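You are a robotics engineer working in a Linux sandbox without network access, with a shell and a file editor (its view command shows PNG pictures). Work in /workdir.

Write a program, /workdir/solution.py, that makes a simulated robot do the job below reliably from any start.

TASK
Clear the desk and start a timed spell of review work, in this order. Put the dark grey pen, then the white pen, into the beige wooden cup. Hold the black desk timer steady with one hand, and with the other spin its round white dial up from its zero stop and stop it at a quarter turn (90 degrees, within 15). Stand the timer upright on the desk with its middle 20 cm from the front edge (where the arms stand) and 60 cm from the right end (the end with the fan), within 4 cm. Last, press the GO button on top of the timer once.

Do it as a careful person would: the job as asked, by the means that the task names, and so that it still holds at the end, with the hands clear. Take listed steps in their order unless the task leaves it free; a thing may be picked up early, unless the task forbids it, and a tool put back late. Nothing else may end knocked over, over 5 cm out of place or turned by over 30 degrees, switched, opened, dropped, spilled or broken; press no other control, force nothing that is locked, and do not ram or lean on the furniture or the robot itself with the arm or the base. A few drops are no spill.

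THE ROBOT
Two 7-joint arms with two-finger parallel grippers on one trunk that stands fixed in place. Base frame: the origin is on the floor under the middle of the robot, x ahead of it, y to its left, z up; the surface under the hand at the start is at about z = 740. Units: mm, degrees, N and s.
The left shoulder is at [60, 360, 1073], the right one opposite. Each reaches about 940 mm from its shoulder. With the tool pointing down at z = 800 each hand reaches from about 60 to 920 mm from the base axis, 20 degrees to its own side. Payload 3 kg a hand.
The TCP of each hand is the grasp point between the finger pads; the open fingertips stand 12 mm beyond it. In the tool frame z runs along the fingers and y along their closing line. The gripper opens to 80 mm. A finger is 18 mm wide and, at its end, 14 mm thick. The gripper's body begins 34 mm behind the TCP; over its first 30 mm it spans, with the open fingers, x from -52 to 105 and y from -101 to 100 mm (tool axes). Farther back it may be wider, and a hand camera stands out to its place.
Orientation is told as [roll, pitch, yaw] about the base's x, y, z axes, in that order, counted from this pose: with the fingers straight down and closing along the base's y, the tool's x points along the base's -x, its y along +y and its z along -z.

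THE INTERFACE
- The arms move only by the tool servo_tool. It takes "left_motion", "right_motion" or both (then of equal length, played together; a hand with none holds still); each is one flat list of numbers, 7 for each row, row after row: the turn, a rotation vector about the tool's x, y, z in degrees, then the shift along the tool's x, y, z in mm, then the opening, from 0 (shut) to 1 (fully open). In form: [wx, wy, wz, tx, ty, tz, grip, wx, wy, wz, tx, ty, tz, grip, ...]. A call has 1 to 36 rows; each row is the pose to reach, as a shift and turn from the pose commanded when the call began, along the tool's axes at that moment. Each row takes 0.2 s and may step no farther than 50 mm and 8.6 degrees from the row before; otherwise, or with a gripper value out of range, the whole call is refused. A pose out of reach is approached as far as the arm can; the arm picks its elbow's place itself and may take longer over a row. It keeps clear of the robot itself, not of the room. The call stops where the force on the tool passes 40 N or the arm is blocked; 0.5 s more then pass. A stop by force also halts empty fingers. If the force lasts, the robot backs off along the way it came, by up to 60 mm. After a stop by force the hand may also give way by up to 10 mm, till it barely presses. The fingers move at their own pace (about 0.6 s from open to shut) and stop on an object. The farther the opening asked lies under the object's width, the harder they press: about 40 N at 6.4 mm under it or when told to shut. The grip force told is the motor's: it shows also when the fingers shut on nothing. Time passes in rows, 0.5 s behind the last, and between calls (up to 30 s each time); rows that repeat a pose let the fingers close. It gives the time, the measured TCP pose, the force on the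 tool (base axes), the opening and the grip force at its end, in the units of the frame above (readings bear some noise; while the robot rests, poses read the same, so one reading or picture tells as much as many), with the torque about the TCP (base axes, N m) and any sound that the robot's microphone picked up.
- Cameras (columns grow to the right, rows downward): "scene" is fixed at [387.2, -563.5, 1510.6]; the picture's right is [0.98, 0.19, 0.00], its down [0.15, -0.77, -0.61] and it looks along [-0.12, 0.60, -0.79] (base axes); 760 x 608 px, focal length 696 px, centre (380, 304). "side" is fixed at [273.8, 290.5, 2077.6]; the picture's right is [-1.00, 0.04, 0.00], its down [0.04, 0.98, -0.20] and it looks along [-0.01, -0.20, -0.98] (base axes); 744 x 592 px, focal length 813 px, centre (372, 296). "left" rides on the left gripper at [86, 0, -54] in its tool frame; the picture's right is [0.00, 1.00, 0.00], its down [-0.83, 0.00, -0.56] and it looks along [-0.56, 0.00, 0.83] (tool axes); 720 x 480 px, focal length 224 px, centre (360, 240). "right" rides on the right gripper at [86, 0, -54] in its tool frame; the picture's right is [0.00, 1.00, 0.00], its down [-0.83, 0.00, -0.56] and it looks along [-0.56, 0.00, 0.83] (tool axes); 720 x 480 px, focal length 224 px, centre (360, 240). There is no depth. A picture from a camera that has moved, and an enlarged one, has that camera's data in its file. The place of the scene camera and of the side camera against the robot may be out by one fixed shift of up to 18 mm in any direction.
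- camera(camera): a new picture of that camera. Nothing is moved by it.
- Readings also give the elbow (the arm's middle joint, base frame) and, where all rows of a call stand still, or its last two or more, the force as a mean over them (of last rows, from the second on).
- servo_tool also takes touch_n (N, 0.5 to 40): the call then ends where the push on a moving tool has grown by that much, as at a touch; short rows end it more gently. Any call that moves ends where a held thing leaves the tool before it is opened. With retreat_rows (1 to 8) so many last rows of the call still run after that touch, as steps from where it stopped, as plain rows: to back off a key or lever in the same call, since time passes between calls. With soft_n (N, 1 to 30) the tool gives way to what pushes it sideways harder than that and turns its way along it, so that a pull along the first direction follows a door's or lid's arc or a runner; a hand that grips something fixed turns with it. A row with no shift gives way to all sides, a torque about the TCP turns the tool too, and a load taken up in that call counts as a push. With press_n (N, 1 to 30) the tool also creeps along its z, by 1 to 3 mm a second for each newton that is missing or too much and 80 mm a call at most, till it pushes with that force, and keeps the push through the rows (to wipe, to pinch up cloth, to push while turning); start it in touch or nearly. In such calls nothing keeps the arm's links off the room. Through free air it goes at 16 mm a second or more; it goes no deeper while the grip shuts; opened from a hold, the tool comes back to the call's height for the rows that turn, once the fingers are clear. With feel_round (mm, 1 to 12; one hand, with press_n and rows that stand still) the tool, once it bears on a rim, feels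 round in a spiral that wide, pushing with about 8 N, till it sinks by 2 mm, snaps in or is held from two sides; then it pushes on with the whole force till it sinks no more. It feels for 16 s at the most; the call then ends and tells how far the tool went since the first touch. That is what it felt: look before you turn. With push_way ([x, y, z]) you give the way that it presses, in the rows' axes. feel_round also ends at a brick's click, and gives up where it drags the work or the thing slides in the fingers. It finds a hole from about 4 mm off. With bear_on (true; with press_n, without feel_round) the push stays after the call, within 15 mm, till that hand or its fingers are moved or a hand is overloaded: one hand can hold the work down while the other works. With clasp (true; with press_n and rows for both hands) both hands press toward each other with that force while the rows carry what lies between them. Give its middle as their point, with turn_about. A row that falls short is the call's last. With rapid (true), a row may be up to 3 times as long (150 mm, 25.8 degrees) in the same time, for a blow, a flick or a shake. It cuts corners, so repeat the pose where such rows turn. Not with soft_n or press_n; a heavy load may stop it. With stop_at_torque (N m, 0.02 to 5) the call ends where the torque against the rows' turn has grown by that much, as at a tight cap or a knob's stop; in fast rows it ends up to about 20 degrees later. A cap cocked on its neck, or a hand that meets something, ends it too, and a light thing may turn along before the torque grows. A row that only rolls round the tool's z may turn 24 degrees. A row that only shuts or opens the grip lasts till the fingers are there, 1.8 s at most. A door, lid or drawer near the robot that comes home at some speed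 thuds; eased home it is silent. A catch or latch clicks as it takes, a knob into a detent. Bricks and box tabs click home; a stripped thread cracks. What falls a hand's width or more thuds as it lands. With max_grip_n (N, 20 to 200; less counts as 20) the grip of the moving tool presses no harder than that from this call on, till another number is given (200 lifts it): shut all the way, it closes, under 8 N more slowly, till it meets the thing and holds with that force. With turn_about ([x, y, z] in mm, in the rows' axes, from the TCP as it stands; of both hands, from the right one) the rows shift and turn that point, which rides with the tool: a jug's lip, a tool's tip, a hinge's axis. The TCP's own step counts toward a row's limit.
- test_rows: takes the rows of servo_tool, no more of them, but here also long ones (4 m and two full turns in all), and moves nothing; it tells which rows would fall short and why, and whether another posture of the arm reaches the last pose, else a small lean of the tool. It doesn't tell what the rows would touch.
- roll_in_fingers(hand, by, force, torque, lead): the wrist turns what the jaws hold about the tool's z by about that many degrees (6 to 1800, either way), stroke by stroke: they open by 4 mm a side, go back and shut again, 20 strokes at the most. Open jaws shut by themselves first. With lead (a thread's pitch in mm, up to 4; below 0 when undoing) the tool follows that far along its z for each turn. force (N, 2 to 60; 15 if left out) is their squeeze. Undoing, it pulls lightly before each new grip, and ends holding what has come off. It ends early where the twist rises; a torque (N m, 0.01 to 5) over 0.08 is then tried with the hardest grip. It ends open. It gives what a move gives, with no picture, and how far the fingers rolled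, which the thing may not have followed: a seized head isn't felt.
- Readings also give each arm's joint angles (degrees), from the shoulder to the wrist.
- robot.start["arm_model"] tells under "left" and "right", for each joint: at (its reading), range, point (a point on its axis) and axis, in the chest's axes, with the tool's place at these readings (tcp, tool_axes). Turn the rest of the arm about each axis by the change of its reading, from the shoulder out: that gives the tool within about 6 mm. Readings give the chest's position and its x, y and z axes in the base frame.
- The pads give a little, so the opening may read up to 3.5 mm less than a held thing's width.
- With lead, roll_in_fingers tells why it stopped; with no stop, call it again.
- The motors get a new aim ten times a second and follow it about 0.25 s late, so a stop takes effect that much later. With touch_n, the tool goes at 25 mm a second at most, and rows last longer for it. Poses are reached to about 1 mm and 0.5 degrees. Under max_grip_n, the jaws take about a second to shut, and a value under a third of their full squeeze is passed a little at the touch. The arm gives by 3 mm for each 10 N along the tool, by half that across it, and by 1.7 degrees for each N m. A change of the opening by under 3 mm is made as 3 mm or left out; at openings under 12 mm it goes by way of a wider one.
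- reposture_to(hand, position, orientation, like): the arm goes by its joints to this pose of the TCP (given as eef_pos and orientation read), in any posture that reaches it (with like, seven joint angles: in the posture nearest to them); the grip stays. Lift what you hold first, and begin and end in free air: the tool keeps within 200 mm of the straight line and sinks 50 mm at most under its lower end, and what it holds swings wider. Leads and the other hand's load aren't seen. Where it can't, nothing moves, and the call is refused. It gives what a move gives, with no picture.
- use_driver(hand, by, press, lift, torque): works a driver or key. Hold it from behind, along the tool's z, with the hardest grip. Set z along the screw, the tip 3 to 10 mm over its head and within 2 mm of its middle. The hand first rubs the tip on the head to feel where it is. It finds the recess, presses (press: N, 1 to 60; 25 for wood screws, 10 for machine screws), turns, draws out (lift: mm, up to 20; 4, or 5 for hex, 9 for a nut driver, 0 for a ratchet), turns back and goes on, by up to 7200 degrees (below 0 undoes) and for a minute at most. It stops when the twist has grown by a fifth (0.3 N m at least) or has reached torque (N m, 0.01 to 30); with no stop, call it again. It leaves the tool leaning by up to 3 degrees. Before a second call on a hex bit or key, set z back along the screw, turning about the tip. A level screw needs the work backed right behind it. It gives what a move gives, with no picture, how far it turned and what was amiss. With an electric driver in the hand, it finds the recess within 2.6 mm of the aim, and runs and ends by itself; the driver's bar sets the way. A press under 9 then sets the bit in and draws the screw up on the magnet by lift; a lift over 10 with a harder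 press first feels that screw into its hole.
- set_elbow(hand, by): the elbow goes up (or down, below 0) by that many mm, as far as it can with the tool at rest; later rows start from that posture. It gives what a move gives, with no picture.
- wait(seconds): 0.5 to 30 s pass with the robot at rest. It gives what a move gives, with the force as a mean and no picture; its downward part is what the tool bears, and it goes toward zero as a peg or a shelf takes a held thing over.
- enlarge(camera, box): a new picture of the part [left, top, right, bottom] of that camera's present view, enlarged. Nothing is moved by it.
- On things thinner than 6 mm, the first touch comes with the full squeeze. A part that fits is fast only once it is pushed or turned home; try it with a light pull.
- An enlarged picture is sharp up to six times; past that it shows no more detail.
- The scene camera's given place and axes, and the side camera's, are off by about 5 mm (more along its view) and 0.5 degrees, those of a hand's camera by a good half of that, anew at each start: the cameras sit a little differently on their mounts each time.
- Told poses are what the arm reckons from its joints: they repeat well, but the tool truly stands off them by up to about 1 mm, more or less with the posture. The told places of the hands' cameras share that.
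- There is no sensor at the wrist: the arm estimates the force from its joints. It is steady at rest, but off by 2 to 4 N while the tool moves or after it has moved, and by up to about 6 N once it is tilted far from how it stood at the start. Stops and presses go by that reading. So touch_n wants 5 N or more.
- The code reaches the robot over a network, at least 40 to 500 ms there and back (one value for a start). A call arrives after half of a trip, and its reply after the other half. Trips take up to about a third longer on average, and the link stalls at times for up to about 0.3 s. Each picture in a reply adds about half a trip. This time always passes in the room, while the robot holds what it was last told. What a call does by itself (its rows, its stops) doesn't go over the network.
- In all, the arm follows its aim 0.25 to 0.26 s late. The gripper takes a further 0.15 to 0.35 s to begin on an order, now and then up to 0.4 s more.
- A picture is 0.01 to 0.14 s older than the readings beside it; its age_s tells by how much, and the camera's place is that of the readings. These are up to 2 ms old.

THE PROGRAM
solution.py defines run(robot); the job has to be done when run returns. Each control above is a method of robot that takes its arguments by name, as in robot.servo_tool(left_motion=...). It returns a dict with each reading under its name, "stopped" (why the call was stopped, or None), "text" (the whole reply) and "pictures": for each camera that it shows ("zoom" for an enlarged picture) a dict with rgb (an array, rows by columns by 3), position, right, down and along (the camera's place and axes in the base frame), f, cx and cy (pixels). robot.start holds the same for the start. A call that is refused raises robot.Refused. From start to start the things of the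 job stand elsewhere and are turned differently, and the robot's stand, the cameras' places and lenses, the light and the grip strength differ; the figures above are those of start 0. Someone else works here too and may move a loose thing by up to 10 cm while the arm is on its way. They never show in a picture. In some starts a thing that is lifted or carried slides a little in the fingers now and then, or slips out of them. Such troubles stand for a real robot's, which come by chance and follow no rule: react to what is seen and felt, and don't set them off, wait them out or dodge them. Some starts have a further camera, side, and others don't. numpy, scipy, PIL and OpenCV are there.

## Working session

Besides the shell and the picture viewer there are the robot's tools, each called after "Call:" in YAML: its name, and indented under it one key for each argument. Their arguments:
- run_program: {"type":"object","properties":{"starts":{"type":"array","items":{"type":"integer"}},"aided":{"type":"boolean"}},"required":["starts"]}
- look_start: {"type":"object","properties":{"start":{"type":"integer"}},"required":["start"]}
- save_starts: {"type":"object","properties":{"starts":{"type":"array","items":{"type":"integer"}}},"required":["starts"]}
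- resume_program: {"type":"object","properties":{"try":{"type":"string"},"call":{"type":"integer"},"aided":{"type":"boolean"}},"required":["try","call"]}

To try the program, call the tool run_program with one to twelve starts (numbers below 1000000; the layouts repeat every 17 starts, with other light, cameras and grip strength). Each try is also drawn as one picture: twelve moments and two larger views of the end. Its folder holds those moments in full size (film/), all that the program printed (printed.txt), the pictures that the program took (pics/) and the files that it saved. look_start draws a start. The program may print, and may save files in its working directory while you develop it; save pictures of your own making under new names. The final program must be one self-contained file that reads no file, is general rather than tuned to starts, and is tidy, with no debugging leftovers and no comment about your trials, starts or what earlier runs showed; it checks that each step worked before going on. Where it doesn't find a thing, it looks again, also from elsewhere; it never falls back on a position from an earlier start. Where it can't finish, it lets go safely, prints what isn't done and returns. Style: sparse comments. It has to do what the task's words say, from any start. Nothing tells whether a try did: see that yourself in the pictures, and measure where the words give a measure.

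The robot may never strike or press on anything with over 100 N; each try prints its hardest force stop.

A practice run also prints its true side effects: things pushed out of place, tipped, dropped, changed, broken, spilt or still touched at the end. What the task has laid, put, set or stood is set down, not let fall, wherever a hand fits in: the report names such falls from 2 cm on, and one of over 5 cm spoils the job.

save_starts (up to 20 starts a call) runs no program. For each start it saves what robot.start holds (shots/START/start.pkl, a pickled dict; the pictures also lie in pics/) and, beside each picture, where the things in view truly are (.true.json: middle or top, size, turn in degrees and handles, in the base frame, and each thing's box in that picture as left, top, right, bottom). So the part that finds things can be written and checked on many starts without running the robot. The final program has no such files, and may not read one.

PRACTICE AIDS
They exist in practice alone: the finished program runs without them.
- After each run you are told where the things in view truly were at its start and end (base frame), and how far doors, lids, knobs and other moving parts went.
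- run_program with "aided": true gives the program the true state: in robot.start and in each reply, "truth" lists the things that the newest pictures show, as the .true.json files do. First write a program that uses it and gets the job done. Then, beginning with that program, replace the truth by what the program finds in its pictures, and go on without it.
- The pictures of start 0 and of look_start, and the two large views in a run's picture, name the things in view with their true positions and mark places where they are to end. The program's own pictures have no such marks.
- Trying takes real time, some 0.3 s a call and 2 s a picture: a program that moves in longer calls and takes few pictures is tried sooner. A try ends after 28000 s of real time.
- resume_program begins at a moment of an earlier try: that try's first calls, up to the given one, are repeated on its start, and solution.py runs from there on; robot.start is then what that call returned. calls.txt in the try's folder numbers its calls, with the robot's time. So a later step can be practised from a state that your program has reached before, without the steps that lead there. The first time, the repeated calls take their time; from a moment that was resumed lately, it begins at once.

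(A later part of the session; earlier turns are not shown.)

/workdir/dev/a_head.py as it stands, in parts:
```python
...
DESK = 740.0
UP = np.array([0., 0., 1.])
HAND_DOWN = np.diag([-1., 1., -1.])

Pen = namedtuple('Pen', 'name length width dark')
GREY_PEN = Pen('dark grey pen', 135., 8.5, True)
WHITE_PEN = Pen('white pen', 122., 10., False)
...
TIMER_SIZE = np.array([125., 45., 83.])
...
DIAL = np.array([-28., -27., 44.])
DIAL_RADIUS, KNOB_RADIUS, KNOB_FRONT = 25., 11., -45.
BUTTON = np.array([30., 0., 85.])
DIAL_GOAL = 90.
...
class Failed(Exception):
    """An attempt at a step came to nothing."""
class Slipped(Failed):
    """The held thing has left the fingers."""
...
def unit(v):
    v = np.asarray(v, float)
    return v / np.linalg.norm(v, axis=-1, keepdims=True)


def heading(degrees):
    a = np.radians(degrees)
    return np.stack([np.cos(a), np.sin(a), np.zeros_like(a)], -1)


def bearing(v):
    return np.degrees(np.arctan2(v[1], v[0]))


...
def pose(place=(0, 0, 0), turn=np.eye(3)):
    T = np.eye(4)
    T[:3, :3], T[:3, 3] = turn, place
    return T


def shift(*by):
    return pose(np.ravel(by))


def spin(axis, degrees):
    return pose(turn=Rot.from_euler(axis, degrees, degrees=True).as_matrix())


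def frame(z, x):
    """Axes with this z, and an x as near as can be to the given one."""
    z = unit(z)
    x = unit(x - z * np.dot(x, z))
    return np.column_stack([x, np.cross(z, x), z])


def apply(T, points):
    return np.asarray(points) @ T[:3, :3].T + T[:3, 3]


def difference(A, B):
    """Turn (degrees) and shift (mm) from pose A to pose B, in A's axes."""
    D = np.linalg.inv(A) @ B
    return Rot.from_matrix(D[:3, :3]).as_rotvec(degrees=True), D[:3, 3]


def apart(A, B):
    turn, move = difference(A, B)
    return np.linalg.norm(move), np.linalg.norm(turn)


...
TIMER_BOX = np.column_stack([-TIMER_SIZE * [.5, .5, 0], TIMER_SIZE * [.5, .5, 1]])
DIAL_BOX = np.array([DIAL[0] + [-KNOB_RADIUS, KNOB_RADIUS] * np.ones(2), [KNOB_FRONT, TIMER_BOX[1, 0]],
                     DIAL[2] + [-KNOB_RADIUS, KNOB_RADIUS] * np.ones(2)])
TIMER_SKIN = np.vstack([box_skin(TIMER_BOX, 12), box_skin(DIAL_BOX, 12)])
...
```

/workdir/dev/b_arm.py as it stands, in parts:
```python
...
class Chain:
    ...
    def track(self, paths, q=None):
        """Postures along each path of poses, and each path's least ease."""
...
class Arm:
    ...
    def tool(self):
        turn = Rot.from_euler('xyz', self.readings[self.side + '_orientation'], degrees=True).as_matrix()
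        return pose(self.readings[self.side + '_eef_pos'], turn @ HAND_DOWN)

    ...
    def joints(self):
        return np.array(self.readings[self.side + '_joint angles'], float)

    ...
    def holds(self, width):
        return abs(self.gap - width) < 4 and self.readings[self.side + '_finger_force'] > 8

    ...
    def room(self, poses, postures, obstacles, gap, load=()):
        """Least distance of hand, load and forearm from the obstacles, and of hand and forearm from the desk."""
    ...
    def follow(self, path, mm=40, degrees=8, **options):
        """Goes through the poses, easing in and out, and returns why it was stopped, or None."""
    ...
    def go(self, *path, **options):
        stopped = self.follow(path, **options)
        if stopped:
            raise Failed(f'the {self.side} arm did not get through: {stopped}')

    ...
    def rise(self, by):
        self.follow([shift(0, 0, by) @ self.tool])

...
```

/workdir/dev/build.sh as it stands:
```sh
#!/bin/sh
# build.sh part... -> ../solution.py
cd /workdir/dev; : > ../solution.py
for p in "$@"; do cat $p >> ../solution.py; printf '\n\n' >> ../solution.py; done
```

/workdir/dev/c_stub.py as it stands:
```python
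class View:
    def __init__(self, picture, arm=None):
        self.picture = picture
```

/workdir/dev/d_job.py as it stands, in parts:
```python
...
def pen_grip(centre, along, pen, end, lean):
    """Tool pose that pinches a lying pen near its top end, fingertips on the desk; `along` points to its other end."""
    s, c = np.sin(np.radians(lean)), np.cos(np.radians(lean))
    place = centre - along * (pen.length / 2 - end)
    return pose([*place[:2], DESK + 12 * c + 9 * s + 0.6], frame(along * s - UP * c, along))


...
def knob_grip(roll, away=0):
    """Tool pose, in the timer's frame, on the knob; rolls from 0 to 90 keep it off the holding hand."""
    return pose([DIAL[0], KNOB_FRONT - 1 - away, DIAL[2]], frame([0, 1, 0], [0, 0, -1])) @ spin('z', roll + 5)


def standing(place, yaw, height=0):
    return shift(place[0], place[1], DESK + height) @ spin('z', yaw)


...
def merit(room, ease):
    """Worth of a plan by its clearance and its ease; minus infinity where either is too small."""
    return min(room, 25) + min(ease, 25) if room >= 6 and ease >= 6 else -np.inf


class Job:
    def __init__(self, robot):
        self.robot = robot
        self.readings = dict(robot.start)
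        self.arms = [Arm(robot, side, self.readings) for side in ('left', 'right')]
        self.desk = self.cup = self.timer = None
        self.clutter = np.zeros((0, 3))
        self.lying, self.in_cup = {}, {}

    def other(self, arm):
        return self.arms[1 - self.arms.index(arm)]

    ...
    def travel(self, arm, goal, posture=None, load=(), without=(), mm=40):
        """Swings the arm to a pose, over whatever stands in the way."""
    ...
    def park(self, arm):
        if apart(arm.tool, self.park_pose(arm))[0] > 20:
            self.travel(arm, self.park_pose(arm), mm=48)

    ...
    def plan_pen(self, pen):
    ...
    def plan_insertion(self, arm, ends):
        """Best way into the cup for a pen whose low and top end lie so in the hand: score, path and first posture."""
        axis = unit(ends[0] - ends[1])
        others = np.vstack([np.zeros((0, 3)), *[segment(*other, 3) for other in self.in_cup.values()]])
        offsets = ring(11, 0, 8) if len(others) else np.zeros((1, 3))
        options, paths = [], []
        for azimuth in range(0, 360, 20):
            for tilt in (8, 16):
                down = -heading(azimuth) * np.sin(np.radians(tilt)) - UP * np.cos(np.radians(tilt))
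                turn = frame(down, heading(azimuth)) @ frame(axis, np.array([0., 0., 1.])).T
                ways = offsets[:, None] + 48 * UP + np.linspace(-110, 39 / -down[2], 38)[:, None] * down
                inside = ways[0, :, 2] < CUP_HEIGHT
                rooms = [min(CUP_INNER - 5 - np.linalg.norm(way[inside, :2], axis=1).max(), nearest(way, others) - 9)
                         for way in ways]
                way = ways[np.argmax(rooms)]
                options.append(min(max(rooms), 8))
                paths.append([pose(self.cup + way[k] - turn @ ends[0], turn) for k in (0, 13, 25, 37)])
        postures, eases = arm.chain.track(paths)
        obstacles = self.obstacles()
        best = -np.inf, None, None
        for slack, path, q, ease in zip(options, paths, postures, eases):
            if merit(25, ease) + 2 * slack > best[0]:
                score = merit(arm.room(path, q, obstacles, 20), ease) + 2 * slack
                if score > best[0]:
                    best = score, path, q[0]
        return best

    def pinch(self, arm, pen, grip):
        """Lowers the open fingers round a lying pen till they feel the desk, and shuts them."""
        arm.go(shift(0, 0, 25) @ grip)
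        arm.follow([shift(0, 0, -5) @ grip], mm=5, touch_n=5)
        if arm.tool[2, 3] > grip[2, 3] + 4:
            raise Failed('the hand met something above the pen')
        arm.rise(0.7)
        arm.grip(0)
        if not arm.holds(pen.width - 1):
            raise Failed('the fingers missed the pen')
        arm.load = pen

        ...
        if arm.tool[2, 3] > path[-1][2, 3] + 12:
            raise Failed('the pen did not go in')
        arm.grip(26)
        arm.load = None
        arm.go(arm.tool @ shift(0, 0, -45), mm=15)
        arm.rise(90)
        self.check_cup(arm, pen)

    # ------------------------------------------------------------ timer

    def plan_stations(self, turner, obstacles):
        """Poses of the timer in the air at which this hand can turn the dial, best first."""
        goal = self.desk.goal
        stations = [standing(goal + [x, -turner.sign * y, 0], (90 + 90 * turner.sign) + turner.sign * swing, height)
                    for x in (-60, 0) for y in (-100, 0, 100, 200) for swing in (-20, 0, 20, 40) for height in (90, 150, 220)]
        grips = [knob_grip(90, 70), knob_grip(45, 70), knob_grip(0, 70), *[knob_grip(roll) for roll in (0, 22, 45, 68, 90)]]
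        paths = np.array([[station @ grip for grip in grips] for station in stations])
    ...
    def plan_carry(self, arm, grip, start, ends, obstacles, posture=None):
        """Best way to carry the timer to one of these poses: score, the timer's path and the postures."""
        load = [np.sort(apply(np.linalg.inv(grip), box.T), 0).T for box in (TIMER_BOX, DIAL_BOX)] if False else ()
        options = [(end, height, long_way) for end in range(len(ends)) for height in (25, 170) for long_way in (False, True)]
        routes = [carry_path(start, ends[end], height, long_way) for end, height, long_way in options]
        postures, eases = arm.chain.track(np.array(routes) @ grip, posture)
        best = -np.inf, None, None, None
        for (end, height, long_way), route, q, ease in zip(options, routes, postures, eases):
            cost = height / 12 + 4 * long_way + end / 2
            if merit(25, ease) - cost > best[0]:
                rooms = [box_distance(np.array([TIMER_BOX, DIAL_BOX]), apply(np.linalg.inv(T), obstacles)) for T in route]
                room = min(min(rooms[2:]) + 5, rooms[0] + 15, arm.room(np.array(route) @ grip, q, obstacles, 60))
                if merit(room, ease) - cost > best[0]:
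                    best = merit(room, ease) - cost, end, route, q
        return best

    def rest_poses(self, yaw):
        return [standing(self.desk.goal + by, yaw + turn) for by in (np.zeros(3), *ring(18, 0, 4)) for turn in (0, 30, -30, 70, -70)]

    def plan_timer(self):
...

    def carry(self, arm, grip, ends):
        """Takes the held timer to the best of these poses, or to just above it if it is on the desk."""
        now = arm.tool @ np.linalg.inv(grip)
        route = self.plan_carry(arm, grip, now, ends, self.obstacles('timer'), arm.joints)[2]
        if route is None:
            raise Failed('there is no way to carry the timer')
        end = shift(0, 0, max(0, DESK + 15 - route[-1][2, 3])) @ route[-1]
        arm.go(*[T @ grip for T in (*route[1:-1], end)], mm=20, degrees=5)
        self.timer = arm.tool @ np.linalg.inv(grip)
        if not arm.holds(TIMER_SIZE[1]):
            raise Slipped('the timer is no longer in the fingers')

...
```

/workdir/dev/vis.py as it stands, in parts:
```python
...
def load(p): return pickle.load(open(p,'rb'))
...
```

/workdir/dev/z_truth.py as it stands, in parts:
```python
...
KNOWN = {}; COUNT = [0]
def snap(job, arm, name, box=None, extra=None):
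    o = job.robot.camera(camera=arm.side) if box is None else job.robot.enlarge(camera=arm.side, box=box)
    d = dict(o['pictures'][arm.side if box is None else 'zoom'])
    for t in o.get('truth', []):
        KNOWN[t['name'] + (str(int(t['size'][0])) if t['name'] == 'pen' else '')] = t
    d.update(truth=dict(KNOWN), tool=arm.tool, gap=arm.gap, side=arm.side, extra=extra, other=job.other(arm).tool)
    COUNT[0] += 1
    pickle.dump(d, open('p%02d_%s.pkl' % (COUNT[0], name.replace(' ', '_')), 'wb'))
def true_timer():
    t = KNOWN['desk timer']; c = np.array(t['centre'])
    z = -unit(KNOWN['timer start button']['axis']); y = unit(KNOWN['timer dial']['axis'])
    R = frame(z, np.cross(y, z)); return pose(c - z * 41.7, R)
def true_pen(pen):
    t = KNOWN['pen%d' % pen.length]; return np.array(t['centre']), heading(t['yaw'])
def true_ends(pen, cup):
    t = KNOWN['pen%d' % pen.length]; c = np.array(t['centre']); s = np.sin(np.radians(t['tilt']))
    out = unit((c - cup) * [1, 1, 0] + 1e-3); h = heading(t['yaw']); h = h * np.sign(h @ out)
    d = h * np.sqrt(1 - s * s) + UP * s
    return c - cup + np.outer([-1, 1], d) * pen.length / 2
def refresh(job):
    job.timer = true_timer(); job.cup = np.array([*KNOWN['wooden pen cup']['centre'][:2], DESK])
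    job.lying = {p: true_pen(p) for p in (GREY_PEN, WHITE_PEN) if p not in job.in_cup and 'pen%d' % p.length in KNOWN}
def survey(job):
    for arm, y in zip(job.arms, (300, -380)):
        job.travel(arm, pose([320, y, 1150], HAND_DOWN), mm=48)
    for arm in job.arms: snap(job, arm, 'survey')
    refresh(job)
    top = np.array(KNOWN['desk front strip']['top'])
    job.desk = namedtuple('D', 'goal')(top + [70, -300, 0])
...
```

View /workdir/v/a.png

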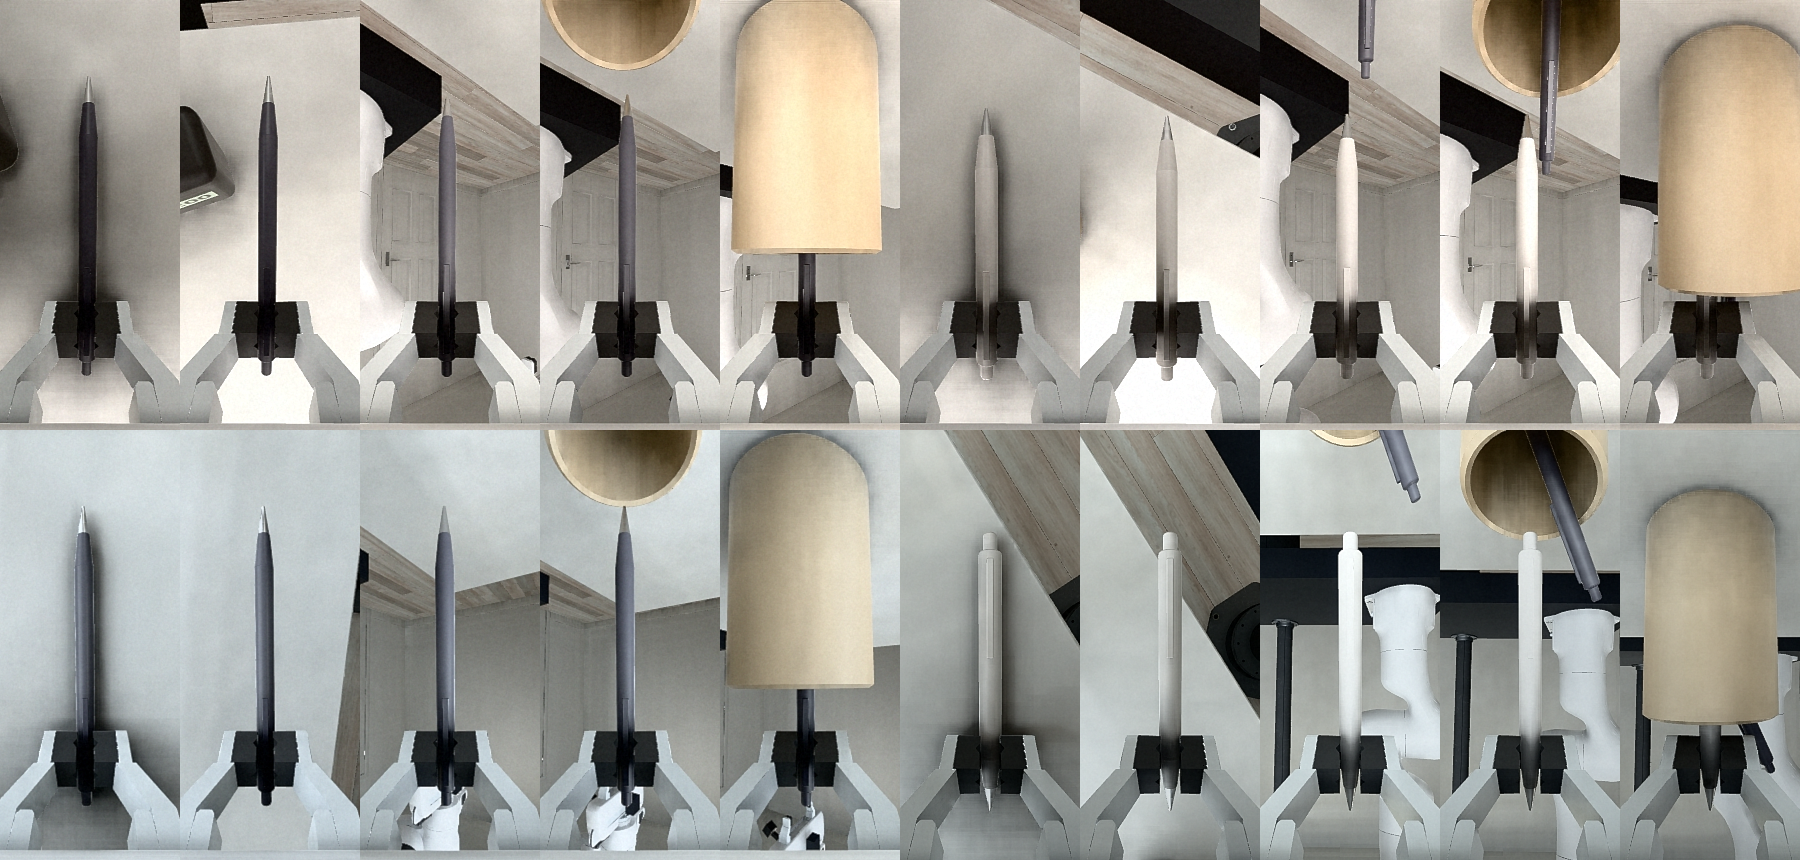

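```bash
cd /workdir/dev; cp d_job.py old_d_job1.py; python3 - <<'E'
s=open('d_job.py').read()
a=s.index("    def pinch(self, arm, pen, grip):"); b=s.index("    # ------------------------------------------------------------ timer")
s=s[:a]+'''    def take_pen(self, pen):
        """Picks the pen up; returns the arm and where the pen's low and top end lie in its hand."""
        plan = self.plan_pen(pen)
        if plan is None:
            raise Failed('the pen cannot be taken where it lies')
        arm, (along, end, lean), posture = plan
        self.park(self.other(arm))
        arm.opening = 28
        centre = self.lying[pen][0]
        self.travel(arm, shift(0, 0, 70) @ pen_grip(centre, along, pen, end, lean), posture)
        for height in (25, 10):
            centre, along = self.check_pen(arm, pen, centre, along)
            grip = pen_grip(centre, along, pen, end, lean)
            if height > 10:
                arm.go(shift(0, 0, height) @ grip)
        arm.follow([shift(0, 0, 15) @ grip, shift(0, 0, -5) @ grip], mm=5, touch_n=5)
        if arm.tool[2, 3] > grip[2, 3] + 4:
            raise Failed('the hand met something above the pen')
        arm.rise(0.7)
        arm.grip(0)
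        if not arm.holds(pen.width - 1):
            raise Failed('the fingers missed the pen')
        meant = apply(np.linalg.inv(arm.tool), centre + np.outer([1, -1], along) * pen.length / 2)
        ends = self.held_pen(arm, pen, meant)
        if np.linalg.norm(ends - meant, axis=1).max() > 12:
            raise Failed('the pen was caught in the wrong place')
        arm.load = pen, ends
        arm.go(shift(0, 0, 100) @ arm.tool, mm=25)
        return arm

    def pen_shifted(self, arm):
        pen, was = arm.load
        if not arm.holds(pen.width - 1):
            raise Slipped('the pen is no longer in the fingers')
        arm.load = pen, self.held_pen(arm, pen, was)
        return np.linalg.norm(arm.load[1][0] - was[0]) > 3

    def insert_pen(self, arm):
        """One try at lowering the held pen to the cup's floor; tells whether it stands there."""
        self.pen_shifted(arm)
        ends = arm.load[1]
        _, path, posture = self.plan_insertion(arm, ends)
        if path is None:
            raise Failed('there is no way into the cup')
        self.travel(arm, path[0], posture, np.column_stack([ends.min(0) - 5, ends.max(0) + 5]), mm=30)
        if self.pen_shifted(arm):
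            return False
        meant = self.cup
        for stage in (1, 2, 3):
            goal = shift(self.cup - meant) @ path[stage]
            arm.follow([goal], mm=5, touch_n=5)
            if apart(arm.tool, goal)[0] > (12 if stage == 3 else 4) or stage == 1 and self.pen_shifted(arm):
                break
            if not self.check_cup(arm):
                break
        else:
            return True
        arm.go(shift(self.cup - meant) @ path[0], mm=20)
        self.survey()
        return False

    def put_in_cup(self, pen):
        self.survey()
        if pen in self.lying:
            arm = self.take_pen(pen)
            if not any(self.insert_pen(arm) for _ in range(5)):
                raise Failed('the pen does not go in')
            arm.grip(26)
            arm.load = None
            arm.go(arm.tool @ shift(0, 0, -45), mm=15)
            arm.rise(90)
        self.look_into_cup(pen)
        return pen in self.in_cup

'''+s[b:]
s=s.replace('''        load = [np.sort(apply(np.linalg.inv(grip), box.T), 0).T for box in (TIMER_BOX, DIAL_BOX)] if False else ()
''','').replace("for height in (25, 170)","for height in (45, 180)")
a=s.index("    def carry(self, arm, grip, ends):")
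s=s[:a]+'''    def timer_shifted(self, arm):
        """Sees anew how the timer sits in the hand."""
        if not arm.holds(TIMER_SIZE[1]):
            raise Slipped('the timer is no longer in the fingers')
        was = arm.load[1]
        arm.load = 'timer', self.held_timer(arm, was)
        self.timer = arm.tool @ np.linalg.inv(arm.load[1])
        return max(apart(was, arm.load[1])) > 3

    def carry(self, arm, ends):
        """Takes the held timer to the best of these poses, or to above it if it is on the desk."""
        grip = arm.load[1]
        route = self.plan_carry(arm, grip, arm.tool @ np.linalg.inv(grip), ends, self.obstacles('timer'), arm.joints)[2]
        if route is None:
            raise Failed('there is no way to carry the timer')
        end = shift(0, 0, max(0, DESK + 45 - route[-1][2, 3])) @ route[-1]
        arm.go(*[T @ grip for T in (*route[1:-1], end)], mm=20, degrees=5)
        for _ in range(3):
            if not self.timer_shifted(arm):
                break
            arm.go(end @ arm.load[1], mm=10, degrees=3)

    def take_timer(self, arm, grip, posture):
        self.park(self.other(arm))
        arm.opening = 76
        self.travel(arm, shift(0, 0, 90) @ self.timer @ grip, posture)
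        self.check_timer(arm)
        arm.go(shift(0, 0, 42) @ self.timer @ grip, mm=20)
        self.check_timer(arm)
        arm.go(shift(0, 0, 38) @ self.timer @ grip, self.timer @ grip, mm=5, touch_n=5)
        self.check_timer(arm)
        if apart(arm.tool, self.timer @ grip)[0] > 7:
            raise Failed('the timer is not between the fingers as it should be')
        arm.grip(TIMER_SIZE[1] - 6)
        if not arm.holds(TIMER_SIZE[1]):
            raise Failed('the fingers missed the timer')
        arm.load = 'timer', grip
        self.timer_shifted(arm)

    def set_down_timer(self, arm):
        for _ in range(3):
            arm.follow([shift(0, 0, DESK - 6 - self.timer[2, 3]) @ arm.tool], mm=4, touch_n=6)
            self.timer_shifted(arm)
            if apply(self.timer, TIMER_SKIN)[:, 2].min() < DESK + 4:
                break
        arm.grip(76)
        arm.load = None
        arm.rise(90)

    def turn_dial(self, holder, turner, posture):
        turner.opening = 40
        self.travel(turner, self.timer @ knob_grip(90, 130), posture)
        for _ in range(4):
            timer, angle = self.read_dial(holder, turner)
            if abs(angle - DIAL_GOAL) < 5:
                break
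            turn = np.clip(DIAL_GOAL - angle, -90, 92)
            first = 0 if turn > 0 else -turn
            turner.go(timer @ knob_grip(first, 70), timer @ knob_grip(first, 30))
            turner.go(timer @ knob_grip(first), mm=5, touch_n=6)
            turner.grip(2 * KNOB_RADIUS - 4)
            if not turner.holds(2 * KNOB_RADIUS):
                raise Failed('the fingers missed the knob')
            turner.go(turner.tool @ spin('z', turn), degrees=4)
            turner.grip(40)
            turner.go(turner.tool @ shift(0, 0, -70), mm=20)
        else:
            raise Failed('the dial does not come to its mark')
        self.dial_set = True
        turner.go(turner.tool @ shift(0, 0, -60))
        self.park(turner)

    def set_timer(self):
        plan = self.plan_timer()
        if plan is None:
            raise Failed('the timer cannot be taken where it stands')
        holder, grip, posture, (station, turner_posture) = plan
        self.take_timer(holder, grip, posture)
        if not self.dial_set:
            self.carry(holder, [station])
            if apart(grip, holder.load[1])[0] < 12:
                self.turn_dial(holder, self.other(holder), turner_posture)
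        self.carry(holder, self.rest_poses(bearing(station[:3, 0])))
        self.set_down_timer(holder)

    def best_pose(self, paths, gap, *without):
        """Of these short paths, the one that suits either arm best: the arm, the path and its first posture."""
        obstacles = self.obstacles(*without)
        plans = [(merit(arm.room(path, q, obstacles, gap), ease) - np.abs(q[0] - arm.joints).max() / 30, arm, path, q[0])
                 for arm in self.arms for path, q, ease in zip(paths, *arm.chain.track(paths)) if ease >= 6]
        best = max(plans, key=lambda plan: plan[0], default=(-np.inf,))
        if best[0] == -np.inf:
            raise Failed('neither hand gets there')
        return best[1:]

    def visit(self, paths, gap, *without):
        arm, path, posture = self.best_pose(np.array(paths), gap, *without)
        self.park(self.other(arm))
        arm.opening = gap
        self.travel(arm, path[0], posture)
        return arm, path

    def look_at_dial(self):
        arm, _ = self.visit([[self.timer @ camera_pose(DIAL + [0, -110, 120], DIAL, yaw)] for yaw in range(0, 360, 45)], 80)
        self.check_timer(arm)
        self.dial_set = abs(self.standing_dial(arm) - DIAL_GOAL) < 10

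    def press_go(self):
        arm, path = self.visit([[shift(0, 0, z) @ self.timer @ pose(BUTTON + 12 * UP, frame(-UP, heading(yaw))) for z in (60, 0)]
                                for yaw in (0, 30, 150, 180, 210, 330, 60, 120, 240, 300)], 0, 'timer')
        grip = np.linalg.inv(self.timer) @ path[-1]
        self.check_timer(arm)
        arm.go(shift(0, 0, 14) @ self.timer @ grip, mm=20)
        self.check_timer(arm)
        arm.follow([shift(0, 0, 10) @ self.timer @ grip, shift(0, 0, -8) @ self.timer @ grip], mm=2, touch_n=10)
        self.started = 'click' in str(self.readings.get('heard'))
        arm.rise(100)

    def in_place(self):
        return self.timer[2, 2] > 0.98 and np.linalg.norm((self.timer[:3, 3] - self.desk.goal)[:2]) < 27

    def tend_timer(self):
        """Does what the timer needs next; tells whether nothing was left to do."""
        self.survey()
        if self.timer[2, 2] < 0.98:
            raise Failed('the timer lies')
        if not (self.dial_set and self.in_place()):
            self.set_timer()
        elif not self.started:
            self.look_at_dial()
            if self.dial_set:
                self.press_go()
        else:
            return True
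        return False

    def let_go(self):
        for arm in sorted(self.arms, key=lambda arm: arm.load is not None):
            if arm.load and arm.load[0] == 'timer' and arm.holds(TIMER_SIZE[1]):
                self.set_down_timer(arm)
            arm.load = None
            arm.grip(max(arm.opening, min(80, arm.gap + 20)))
            if arm.tool[2, 2] > -0.3:
                arm.follow([arm.tool @ shift(0, 0, -70)], mm=20)
            arm.rise(max(0, DESK + 220 - arm.tool[2, 3]))

    def attempt(self, tries, step, *arguments):
        for _ in range(tries):
            try:
                if step(*arguments):
                    return True
            except (Failed, self.robot.Refused) as trouble:
                self.note(step.__name__, trouble)
                self.let_go()
        return False


def run(robot):
    job = Job(robot)
    print(job.attempt(4, job.put_in_cup, GREY_PEN), job.attempt(4, job.put_in_cup, WHITE_PEN), job.attempt(7, job.tend_timer))
'''
s=s.replace("        self.lying, self.in_cup = {}, {}\n","        self.lying, self.in_cup = {}, {}\n        self.dial_set = self.started = False\n")
s=s.replace('''def standing(place''','''def camera_pose(place, target, yaw):
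    """Tool pose that puts the hand's camera at this place, with the target in the free part of its picture."""
    return pose(place, frame(np.subtract(target, place), heading(yaw) + 0.01 * UP)) @ spin('y', 14) @ shift(-CAMERA)


def standing(place''')
s=s.replace("score = merit(arm.room(path, q, obstacles, 20), ease) + 2 * slack","score = merit(arm.room(path, q, obstacles, 20), ease) + 2 * slack")
open('d_job.py','w').write(s)
h=open('a_head.py').read()
h=h.replace("HAND_DOWN = np.diag([-1., 1., -1.])\n","HAND_DOWN = np.diag([-1., 1., -1.])\nCAMERA = np.array([86., 0., -54.])\n")
open('a_head.py','w').write(h)
z=open('z_truth.py').read()
a=z.index("def survey(job):")
z=z[:a]+'''LOG = open('log.txt', 'w')
def log(job, *a): print(job.readings['clock'], *a, file=LOG, flush=True)
def note(job, *a):
    print(job.readings['clock'], *a); log(job, 'TROUBLE', *a, [x.tool[:3, 3] for x in job.arms], [x.gap for x in job.arms])
def survey(job):
    for arm, y in zip(job.arms, (300, -380)):
        if arm.load is None: arm.opening = 80
        job.travel(arm, pose([320, y, 1150], HAND_DOWN), mm=48)
    for arm in job.arms: snap(job, arm, 'survey')
    refresh(job)
    if any(a.load for a in job.arms): job.lying = {}
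    job.lying = {p: v for p, v in job.lying.items() if KNOWN['pen%d' % p.length]['tilt'] < 30}
    top = np.array(KNOWN['desk front strip']['top'])
    job.desk = namedtuple('D', 'goal')(top + [70, -300, 0])
    log(job, 'survey timer', job.timer[:3, 3], 'up', job.timer[:3, 2], 'front', -job.timer[:3, 1], 'dial', KNOWN['timer dial']['now'], 'cup', job.cup, [v[0] for v in job.lying.values()])
def check_pen(job, arm, pen, centre, along):
    snap(job, arm, 'penhover', extra=(pen.length, centre, along)); c, a = true_pen(pen)
    if np.linalg.norm(c - centre) > 15: raise Failed('pen moved %s' % (c - centre))
    return c, a * np.sign(a @ along)
def held_pen(job, arm, pen, was):
    snap(job, arm, 'heldpen', extra=(pen.length, was)); t = KNOWN['pen%d' % pen.length]
    c = apply(np.linalg.inv(arm.tool), t['centre']); grip = was[0] + (was[1] - was[0]) * (-was[0] @ (was[1] - was[0])) / pen.length ** 2
    r = np.linalg.norm(c - grip); r0 = np.linalg.norm(was.mean(0) - grip)
    d = unit((c - grip) * [1, 0, 1]) if np.linalg.norm(c - was.mean(0)) > 2.5 else unit(was[0] - was[1])
    ends = c * [1, 0, 1] + np.outer([1, -1], d) * pen.length / 2 if np.linalg.norm(c - was.mean(0)) > 2.5 else was
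    log(job, 'heldpen', arm.side, c - was.mean(0), t['tilt'], round(np.degrees(np.arcsin(abs(arm.tool[2, :3] @ unit(was[0] - was[1]))))), arm.gap, arm.joints.round())
    return ends
def check_cup(job, arm):
    snap(job, arm, 'cupcheck', extra=job.cup); cup = np.array([*KNOWN['wooden pen cup']['centre'][:2], DESK])
    if np.linalg.norm(cup - job.cup) > 8: log(job, 'CUP MOVED', cup - job.cup, arm.tool[:3, 3]); print('cup moved'); return False
    job.cup = cup; return True
def look_into_cup(job, pen):
    job.in_cup[pen] = np.array([[0, 0, 6.], [0, 0, 140]])
    arm, _ = job.visit([[camera_pose(job.cup + 270 * UP, job.cup, yaw)] for yaw in range(0, 360, 45)], 80)
    snap(job, arm, 'cuptop', [240, 80, 480, 240], extra=(pen.length, job.cup)); t = KNOWN['pen%d' % pen.length]
    if t['tilt'] > 40: job.in_cup[pen] = true_ends(pen, job.cup); log(job, 'in cup', job.in_cup[pen].round().tolist(), t['foot_top_z'])
    else: del job.in_cup[pen]; log(job, 'NOT in cup')
def check_timer(job, arm):
    snap(job, arm, 'timerhover', extra=job.timer); old = job.timer; job.timer = true_timer()
    if apart(old, job.timer)[0] > 15: raise Failed('timer moved %s' % (job.timer[:3, 3] - old[:3, 3]))
def held_timer(job, arm, was):
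    snap(job, arm, 'heldtimer', extra=was); g = np.linalg.inv(true_timer()) @ arm.tool
    log(job, 'heldtimer', arm.side, arm.tool[:3, 3], *difference(np.linalg.inv(was), np.linalg.inv(g)), arm.gap, arm.joints.round())
    return g if max(apart(was, g)) > 2.5 else was
def read_dial(job, holder, turner):
    for roll in (90, 0):
        turner.go(job.timer @ knob_grip(roll, 70)); snap(job, turner, 'dial', extra=job.timer)
    log(job, 'dial', KNOWN['timer dial']['now'], difference(job.timer, true_timer()), turner.joints.round())
    return true_timer(), KNOWN['timer dial']['now']
def standing_dial(job, arm):
    snap(job, arm, 'standdial', [240, 80, 480, 240], extra=job.timer); return KNOWN['timer dial']['now']
for f in (survey, check_pen, check_cup, check_timer, read_dial, note, held_pen, held_timer, look_into_cup, standing_dial): setattr(Job, f.__name__, f)
'''
open('z_truth.py','w').write(z)
E
sh build.sh a_head.py b_arm.py c_stub.py d_job.py z_truth.py; cd ..; python3 -c "
import ast;ast.parse(open('solution.py').read())"; python3 -m pyflakes solution.py 2>&1 | head
```

```text
python3.13: No module named pyflakes
```

Call:
run_program:
  starts: [0,4,5]
  aided: true

```text
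start 0: the program ran to its end; ended at 215 s after 131 calls; force stops 0; side effects: none; picture: runs/008_start0/film.png
truly, at the start (base frame, mm): pen middle [450.0, 327.0, 744.0], turned 147.0 degrees; wooden pen cup middle [432.0, -277.0, 782.0], turned 150.0 degrees; pen middle [446.0, -96.0, 745.0], turned 91.0 degrees; desk timer middle [316.0, 10.0, 782.0], turned 78.0 degrees; timer dial middle [338.0, -23.0, 784.0], turned to 0.0 degrees (shut 0.0, open 300.0); desk front strip top [420.0, 250.0, 740.0], turned -90.0 degrees; timer start button middle [322.0, 39.0, 823.0], slid to -0.0 (shut 0.0, open 2.0); rubber stamp middle [670.0, -380.0, 779.0], turned -85.0 degrees; right arrow key middle [724.0, 260.0, 746.0], slid to -0.0 (shut 0.0, open 1.0); right shift key middle [743.0, 261.0, 747.0], slid to -0.0 (shut 0.0, open 1.0); up arrow key middle [741.0, 283.0, 747.0], slid to -0.0 (shut 0.0, open 1.0); ink pad middle [804.0, -380.0, 746.0], turned -90.0 degrees; note sheet middle [702.0, 369.0, 749.0], its own corners [[685.0, 261.0, 743.0], [803.0, 326.0, 752.0], [719.0, 477.0, 752.0], [602.0, 411.0, 741.0]], 100% lying open; highlighter middle [855.0, -140.0, 749.0], turned -75.0 degrees; booklet middle [693.0, 382.0, 747.0], its own corners [[689.0, 256.0, 743.0], [696.0, 260.0, 745.0], [584.0, 438.0, 740.0], [578.0, 434.0, 740.0]], 52% lying open; enter key middle [762.0, 268.0, 748.0], slid to -0.0 (shut 0.0, open 1.0)
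truly, at the end (base frame, mm): pen middle [495.0, 221.0, 744.0], turned 137.0 degrees; wooden pen cup middle [432.0, -277.0, 782.0], turned 150.0 degrees; pen middle [431.0, -289.0, 804.0], turned 98.0 degrees; desk timer middle [490.0, -49.0, 782.0], turned 90.0 degrees; timer dial middle [518.0, -77.0, 784.0], turned to 89.8 degrees (shut 0.0, open 300.0); desk front strip top [420.0, 250.0, 740.0], turned -90.0 degrees; timer start button middle [490.0, -19.0, 823.0], slid to -0.0 (shut 0.0, open 2.0)
truly, parts that move: timer dial turns from 0 (shut) to 300 (open) degrees: 0 at the start, 0 to 89.8 on the way, 89.8 at the end; timer start button slides from 0 (shut) to 2 (open) mm: -0 at the start, -0 to 1.4 on the way, -0 at the end; right arrow key slides from 0 (shut) to 1 (open) mm: -0 at the start, -0 to -0 on the way, -0 at the end; right shift key slides from 0 (shut) to 1 (open) mm: -0 at the start, -0 to -0 on the way, -0 at the end; up arrow key slides from 0 (shut) to 1 (open) mm: -0 at the start, -0 to -0 on the way, -0 at the end; enter key slides from 0 (shut) to 1 (open) mm: -0 at the start, -0 to -0 on the way, -0 at the end; quote key slides from 0 (shut) to 1 (open) mm: -0 at the start, -0 to -0 on the way, -0 at the end; letter f key slides from 0 (shut) to 1 (open) mm: -0 at the start, -0 to -0 on the way, -0 at the end
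18.8 put_in_cup it slipped out of the fingers
45.5 put_in_cup it slipped out of the fingers
True True True

start 4: the program ran to its end; ended at 212 s after 119 calls; force stops 0; side effects: none; picture: runs/008_start4/film.png
truly, at the start (base frame, mm): pen middle [401.0, 390.0, 744.0], turned 96.0 degrees; wooden pen cup middle [468.0, -346.0, 782.0], turned -132.0 degrees; pen middle [384.0, -97.0, 745.0], turned 148.0 degrees; desk timer middle [540.0, -24.0, 782.0], turned -107.0 degrees; timer dial middle [522.0, 11.0, 784.0], turned to 0.0 degrees (shut 0.0, open 300.0); desk front strip top [420.0, 200.0, 740.0], turned -90.0 degrees; timer start button middle [531.0, -53.0, 823.0], slid to -0.0 (shut 0.0, open 2.0); right arrow key middle [724.0, 210.0, 746.0], slid to -0.0 (shut 0.0, open 1.0); up arrow key middle [741.0, 233.0, 747.0], slid to -0.0 (shut 0.0, open 1.0); right shift key middle [743.0, 211.0, 747.0], slid to -0.0 (shut 0.0, open 1.0); note sheet middle [702.0, 319.0, 749.0], its own corners [[685.0, 211.0, 743.0], [803.0, 276.0, 752.0], [719.0, 427.0, 752.0], [602.0, 361.0, 741.0]], 100% lying open; mouse back button middle [766.0, 129.0, 767.0], slid to -0.0 (shut 0.0, open 1.0); booklet middle [693.0, 332.0, 747.0], its own corners [[689.0, 206.0, 743.0], [696.0, 210.0, 745.0], [584.0, 388.0, 740.0], [578.0, 384.0, 740.0]], 52% lying open; enter key middle [762.0, 218.0, 748.0], slid to -0.0 (shut 0.0, open 1.0); quote key middle [759.0, 244.0, 748.0], slid to -0.0 (shut 0.0, open 1.0); mouse forward button middle [781.0, 132.0, 767.0], slid to -0.0 (shut 0.0, open 1.0)
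truly, at the end (base frame, mm): pen middle [461.0, -361.0, 811.0], turned 62.0 degrees; wooden pen cup middle [468.0, -346.0, 782.0], turned -132.0 degrees; pen middle [462.0, -344.0, 799.0], turned -175.0 degrees; desk timer middle [491.0, -100.0, 782.0], turned 20.0 degrees; timer dial middle [474.0, -136.0, 784.0], turned to 90.1 degrees (shut 0.0, open 300.0); desk front strip top [420.0, 200.0, 740.0], turned -90.0 degrees; timer start button middle [519.0, -90.0, 823.0], slid to -0.0 (shut 0.0, open 2.0)
truly, parts that move: timer dial turns from 0 (shut) to 300 (open) degrees: 0 at the start, 0 to 90.1 on the way, 90.1 at the end; timer start button slides from 0 (shut) to 2 (open) mm: -0 at the start, -0 to 1.4 on the way, -0 at the end; right arrow key slides from 0 (shut) to 1 (open) mm: -0 at the start, -0 to -0 on the way, -0 at the end; up arrow key slides from 0 (shut) to 1 (open) mm: -0 at the start, -0 to -0 on the way, -0 at the end; right shift key slides from 0 (shut) to 1 (open) mm: -0 at the start, -0 to -0 on the way, -0 at the end; mouse back button slides from 0 (shut) to 1 (open) mm: -0 at the start, -0 to -0 on the way, -0 at the end; enter key slides from 0 (shut) to 1 (open) mm: -0 at the start, -0 to -0 on the way, -0 at the end; quote key slides from 0 (shut) to 1 (open) mm: -0 at the start, -0 to -0 on the way, -0 at the end
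True True True

start 5: the program ran to its end; ended at 200 s after 114 calls; force stops 1, the hardest at 40 N; side effects: none; picture: runs/008_start5/film.png
truly, at the start (base frame, mm): pen middle [547.0, 253.0, 744.0], turned 109.0 degrees; wooden pen cup middle [446.0, -281.0, 782.0], turned -171.0 degrees; pen middle [385.0, 31.0, 745.0], turned -139.0 degrees; desk timer middle [509.0, 81.0, 782.0], turned -43.0 degrees; timer dial middle [469.0, 79.0, 784.0], turned to 0.0 degrees (shut 0.0, open 300.0); desk front strip top [420.0, 250.0, 740.0], turned -90.0 degrees; timer start button middle [531.0, 61.0, 823.0], slid to -0.0 (shut 0.0, open 2.0); rubber stamp middle [670.0, -380.0, 779.0], turned -85.0 degrees; right arrow key middle [724.0, 260.0, 746.0], slid to -0.0 (shut 0.0, open 1.0); right shift key middle [743.0, 261.0, 747.0], slid to -0.0 (shut 0.0, open 1.0); up arrow key middle [741.0, 283.0, 747.0], slid to -0.0 (shut 0.0, open 1.0); note sheet middle [702.0, 369.0, 749.0], its own corners [[685.0, 261.0, 743.0], [803.0, 326.0, 752.0], [719.0, 477.0, 752.0], [602.0, 411.0, 741.0]], 100% lying open; enter key middle [762.0, 268.0, 748.0], slid to -0.0 (shut 0.0, open 1.0); quote key middle [759.0, 294.0, 748.0], slid to -0.0 (shut 0.0, open 1.0); highlighter middle [855.0, -140.0, 749.0], turned -75.0 degrees; booklet middle [693.0, 382.0, 747.0], its own corners [[689.0, 256.0, 743.0], [696.0, 260.0, 745.0], [584.0, 438.0, 740.0], [578.0, 434.0, 740.0]], 52% lying open
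truly, at the end (base frame, mm): pen middle [548.0, -95.0, 744.0], turned -5.0 degrees; wooden pen cup middle [446.0, -280.0, 782.0], turned -172.0 degrees; pen middle [448.0, -285.0, 799.0], turned -52.0 degrees; desk timer middle [490.0, -50.0, 782.0], turned 1.0 degrees; timer dial middle [462.0, -79.0, 784.0], turned to 88.1 degrees (shut 0.0, open 300.0); desk front strip top [420.0, 250.0, 740.0], turned -90.0 degrees; timer start button middle [520.0, -50.0, 823.0], slid to -0.0 (shut 0.0, open 2.0)
truly, parts that move: timer dial turns from 0 (shut) to 300 (open) degrees: 0 at the start, 0 to 88.1 on the way, 88.1 at the end; timer start button slides from 0 (shut) to 2 (open) mm: -0 at the start, -0 to 1.4 on the way, -0 at the end; right arrow key slides from 0 (shut) to 1 (open) mm: -0 at the start, -0 to -0 on the way, -0 at the end; right shift key slides from 0 (shut) to 1 (open) mm: -0 at the start, -0 to -0 on the way, -0 at the end; up arrow key slides from 0 (shut) to 1 (open) mm: -0 at the start, -0 to -0 on the way, -0 at the end; enter key slides from 0 (shut) to 1 (open) mm: -0 at the start, -0 to -0 on the way, -0 at the end; quote key slides from 0 (shut) to 1 (open) mm: -0 at the start, -0 to -0 on the way, -0 at the end; left bracket key slides from 0 (shut) to 1 (open) mm: -0 at the start, -0 to -0 on the way, -0 at the end
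24.3 put_in_cup it slipped out of the fingers
True True True
```

```bash
cd /workdir; cut -c1-200 runs/008_start0/log.txt | head -16; echo; cut -c1-200 runs/008_start5/log.txt | head -40; grep -n -i "40 N\|force" runs/008_start5/calls.txt | head
```

```text
4.7 survey timer [316.   10.  740.3] up [-0. -0.  1.] front [ 1.  -0.2 -0. ] dial 0.0 cup [ 432. -277.  740.] [array([450., 327., 744.]), array([446., -96., 745.])]
17.1 heldpen left [0. 0. 0.] 0 0 6.9 [ 11.  30.  -0. 128. -14.  50. -10.]
18.8 TROUBLE put_in_cup it slipped out of the fingers [array([484.4, 305. , 811.9]), array([ 251.3, -639.7, 1141.1])] [0.0, 80.0]
28.2 survey timer [316.   10.  740.3] up [-0. -0.  1.] front [ 1.  -0.2 -0. ] dial 0.0 cup [ 432. -277.  740.] [array([450., 327., 744.]), array([446., -96., 745.])]
41.1 heldpen left [-0.  0.  0.] 0 0 6.9 [ 10.  30.   1. 128. -15.  51.  -9.]
43.4 heldpen left [-0.3  0.3  0.1] 0 0 6.9 [  9.  16.   2. 130. -13.  62. -13.]
45.5 TROUBLE put_in_cup it slipped out of the fingers [array([526.7, 154.6, 873.6]), array([ 251. , -640.2, 1138.5])] [0.0, 80.0]
55.3 survey timer [316.   10.  740.3] up [-0. -0.  1.] front [ 1.  -0.2 -0. ] dial 0.0 cup [ 432. -277.  740.] [array([446., -96., 745.])]
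61.2 in cup [[97.0, 466.0, -45.0], [29.0, 530.0, 53.0]] [738.0, 750.0]
66.4 survey timer [316.   10.  740.3] up [-0. -0.  1.] front [ 1.  -0.2 -0. ] dial 0.0 cup [ 432. -277.  740.] [array([446., -96., 745.])]
80.7 heldpen left [ 0. -0.  0.] 0 0 8.4 [ 36.  50.  22.  93. -32.  59. -15.]
83.0 heldpen left [ 0.1 -0.7  0. ] 0 0 8.4 [ 34.  40.  25.  95. -28.  66. -18.]
86.9 heldpen left [-0.1 -0.5  0.5] 82 82 8.4 [  5.  65.  66.  84.  10.  57. -96.]
90.4 heldpen left [ 0.4 -0.9  0.2] 82 82 8.4 [  6.  68.  64.  84.   9.  55. -99.]
112.3 in cup [[-3.0, -0.0, 4.0], [1.0, -24.0, 124.0]] [745.0, 863.0]
117.7 survey timer [316.   10.  740.3] up [-0. -0.  1.] front [ 1.  -0.2 -0. ] dial 0.0 cup [ 432. -277.  740.] []

5.0 survey timer [509.   81.  740.3] up [-0. -0.  1.] front [-0.7 -0.7 -0. ] dial 0.0 cup [ 446. -281.  740.] [array([547., 253., 744.]), array([385.,  31., 745.])]
17.3 heldpen left [ 0. -0.  0.] 0 0 7.0 [  6.  28.   0. 135.  83.  27.  36.]
19.4 heldpen left [ 0.4 -0.   0.2] 0 0 7.0 [  8.  11.  -3. 142.  66.  31.  55.]
24.3 TROUBLE put_in_cup it slipped out of the fingers [array([569.6, -98.4, 947.9]), array([ 250.9, -639.8, 1140.5])] [0.0, 80.1]
34.0 survey timer [509.   81.  740.3] up [-0. -0.  1.] front [-0.7 -0.7 -0. ] dial 0.0 cup [ 446. -281.  740.] [array([385.,  31., 745.])]
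40.3 in cup [[55.0, 190.0, -45.0], [149.0, 182.0, 53.0]] [738.0, 750.0]
46.5 survey timer [509.   81.  740.3] up [-0. -0.  1.] front [-0.7 -0.7 -0. ] dial 0.0 cup [ 446. -281.  740.] [array([385.,  31., 745.])]
59.8 heldpen left [0. 0. 0.] 0 0 8.7 [ 26.  32.  29. 132. -71.  49. -24.]
61.9 heldpen left [-11.6   0.9  15.1] 23 0 8.4 [ 20.  16.  37. 138. -55.  50. -38.]
66.8 heldpen left [ 0.1  0.1 -0.4] 74 82 8.4 [ 44.  36.  22.  82. -38.  58.  80.]
70.1 heldpen left [ 0.5  0.8 -0.2] 74 82 8.4 [ 45.  40.  21.  84. -42.  54.  84.]
91.2 in cup [[-8.0, 4.0, -0.0], [16.0, -10.0, 118.0]] [743.0, 855.0]
97.3 survey timer [509.   81.  740.3] up [-0. -0.  1.] front [-0.7 -0.7 -0. ] dial 0.0 cup [ 446. -281.  740.] []
110.7 heldtimer left [535.   57.  803.7] [ 0.1 -0.   0.4] [-0.4 -0.1 -0.4] 44.8 [ 15.  38.  20. 106. -18.  59.   2.]
114.6 heldtimer left [524.8 149.9 892.9] [-0.  -0.2  0.3] [ 0.4 -0.1 -0.7] 44.8 [  6.  19.  17. 120.   3.  60.  21.]
124.8 dial 0.0 (array([-0. , -0.2,  0.3]), array([ 0.4, -0.1, -0.7])) [  70.   40.  -42.  135.  131.  102. -149.]
142.3 dial 88.1 (array([-0. , -0.2,  0.3]), array([ 0.4, -0.1, -1.7])) [  67.   39.  -40.  135.  130.  101. -150.]
152.3 heldtimer left [525.9 -50.3 847.5] [-0.1  0.2  0.3] [-0.1 -0.6 -1.1] 44.8 [21. 39. 20. 97. -0. 62. 39.]
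155.9 heldtimer left [526.  -50.5 803.7] [0.  0.2 0.3] [-0.2  0.7 -0.3] 44.8 [22. 44. 19. 96. -1. 58. 39.]
166.4 survey timer [490.  -50.  740.3] up [-0. -0.  1.] front [ 0. -1. -0.] dial 88.1 cup [ 446. -280.  740.] []
200.1 survey timer [490.  -50.  740.3] up [-0. -0.  1.] front [ 0. -1. -0.] dial 88.1 cup [ 446. -280.  740.] []
```

```bash
cd /workdir/dev; python3 - <<'E'
z=open('z_truth.py').read()
z=z.replace("def true_ends(pen, cup):\n    t = KNOWN['pen%d' % pen.length]; c = np.array(t['centre']); s = np.sin(np.radians(t['tilt']))",
"def incl(pen):\n    t = KNOWN['pen%d' % pen.length]; return np.degrees(np.arcsin(np.clip((t['foot_top_z'][1] - t['foot_top_z'][0] - 8) / (pen.length - 3), 0, 1)))\ndef true_ends(pen, cup):\n    t = KNOWN['pen%d' % pen.length]; c = np.array(t['centre']); s = np.sin(np.radians(incl(pen)))")
z=z.replace("if KNOWN['pen%d' % p.length]['tilt'] < 30}","if incl(p) < 30}").replace("if t['tilt'] > 40:","if incl(pen) > 40:").replace("c - was.mean(0), t['tilt'],","c - was.mean(0), round(incl(pen)),")
z+='''
_send = Arm.send
def send(arm, poses, **options):
    try: r = _send(arm, poses, **options)
    finally:
        r = arm.readings
        if r.get('stopped'): print(r['clock'], 'STOP', arm.side, arm.tool[:3, 3], r[arm.side + '_force'], options, r['stopped'][:70], arm.joints.round(), file=LOG, flush=True)
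    return r
Arm.send = send
'''
open('z_truth.py','w').write(z)
E
sh build.sh a_head.py b_arm.py c_stub.py d_job.py z_truth.py; cd ..; sed -n 38,62p runs/008_start5/calls.txt | tr '\n' ';'; ls runs/008_start5 | tr '\n' ' '
```

```text
38 58.6 s servo_tool;39 59.8 s servo_tool;40 59.9 s camera;41 61.9 s servo_tool;42 62.0 s camera;43 66.8 s servo_tool;44 66.9 s camera;45 70.1 s servo_tool;46 70.2 s camera;47 70.3 s camera;48 73.4 s servo_tool;49 73.5 s camera;50 76.5 s servo_tool;51 76.6 s camera;52 77.8 s servo_tool;53 79.6 s servo_tool;54 81.1 s servo_tool;55 87.2 s servo_tool;56 91.2 s servo_tool;57 91.2 s enlarge;58 93.9 s servo_tool;59 97.3 s servo_tool;60 97.3 s camera;61 97.5 s camera;62 100.4 s servo_tool;calls.txt film film.png log.txt p01_survey.pkl p02_survey.pkl p03_penhover.pkl p04_penhover.pkl p05_heldpen.pkl p06_heldpen.pkl p07_survey.pkl p08_survey.pkl p09_cuptop.pkl p10_survey.pkl p11_survey.pkl p12_penhover.pkl p13_penhover.pkl p14_heldpen.pkl p15_heldpen.pkl p16_heldpen.pkl p17_heldpen.pkl p18_cupcheck.pkl p19_cupcheck.pkl p20_cupcheck.pkl p21_cuptop.pkl p22_survey.pkl p23_survey.pkl p24_timerhover.pkl p25_timerhover.pkl p26_timerhover.pkl p27_heldtimer.pkl p28_heldtimer.pkl p29_dial.pkl p30_dial.pkl p31_dial.pkl p32_dial.pkl p33_heldtimer.pkl p34_heldtimer.pkl p35_survey.pkl p36_survey.pkl p37_timerhover.pkl p38_standdial.pkl p39_timerhover.pkl p40_timerhover.pkl p41_survey.pkl p42_survey.pkl pics printed.txt solution.py 
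```

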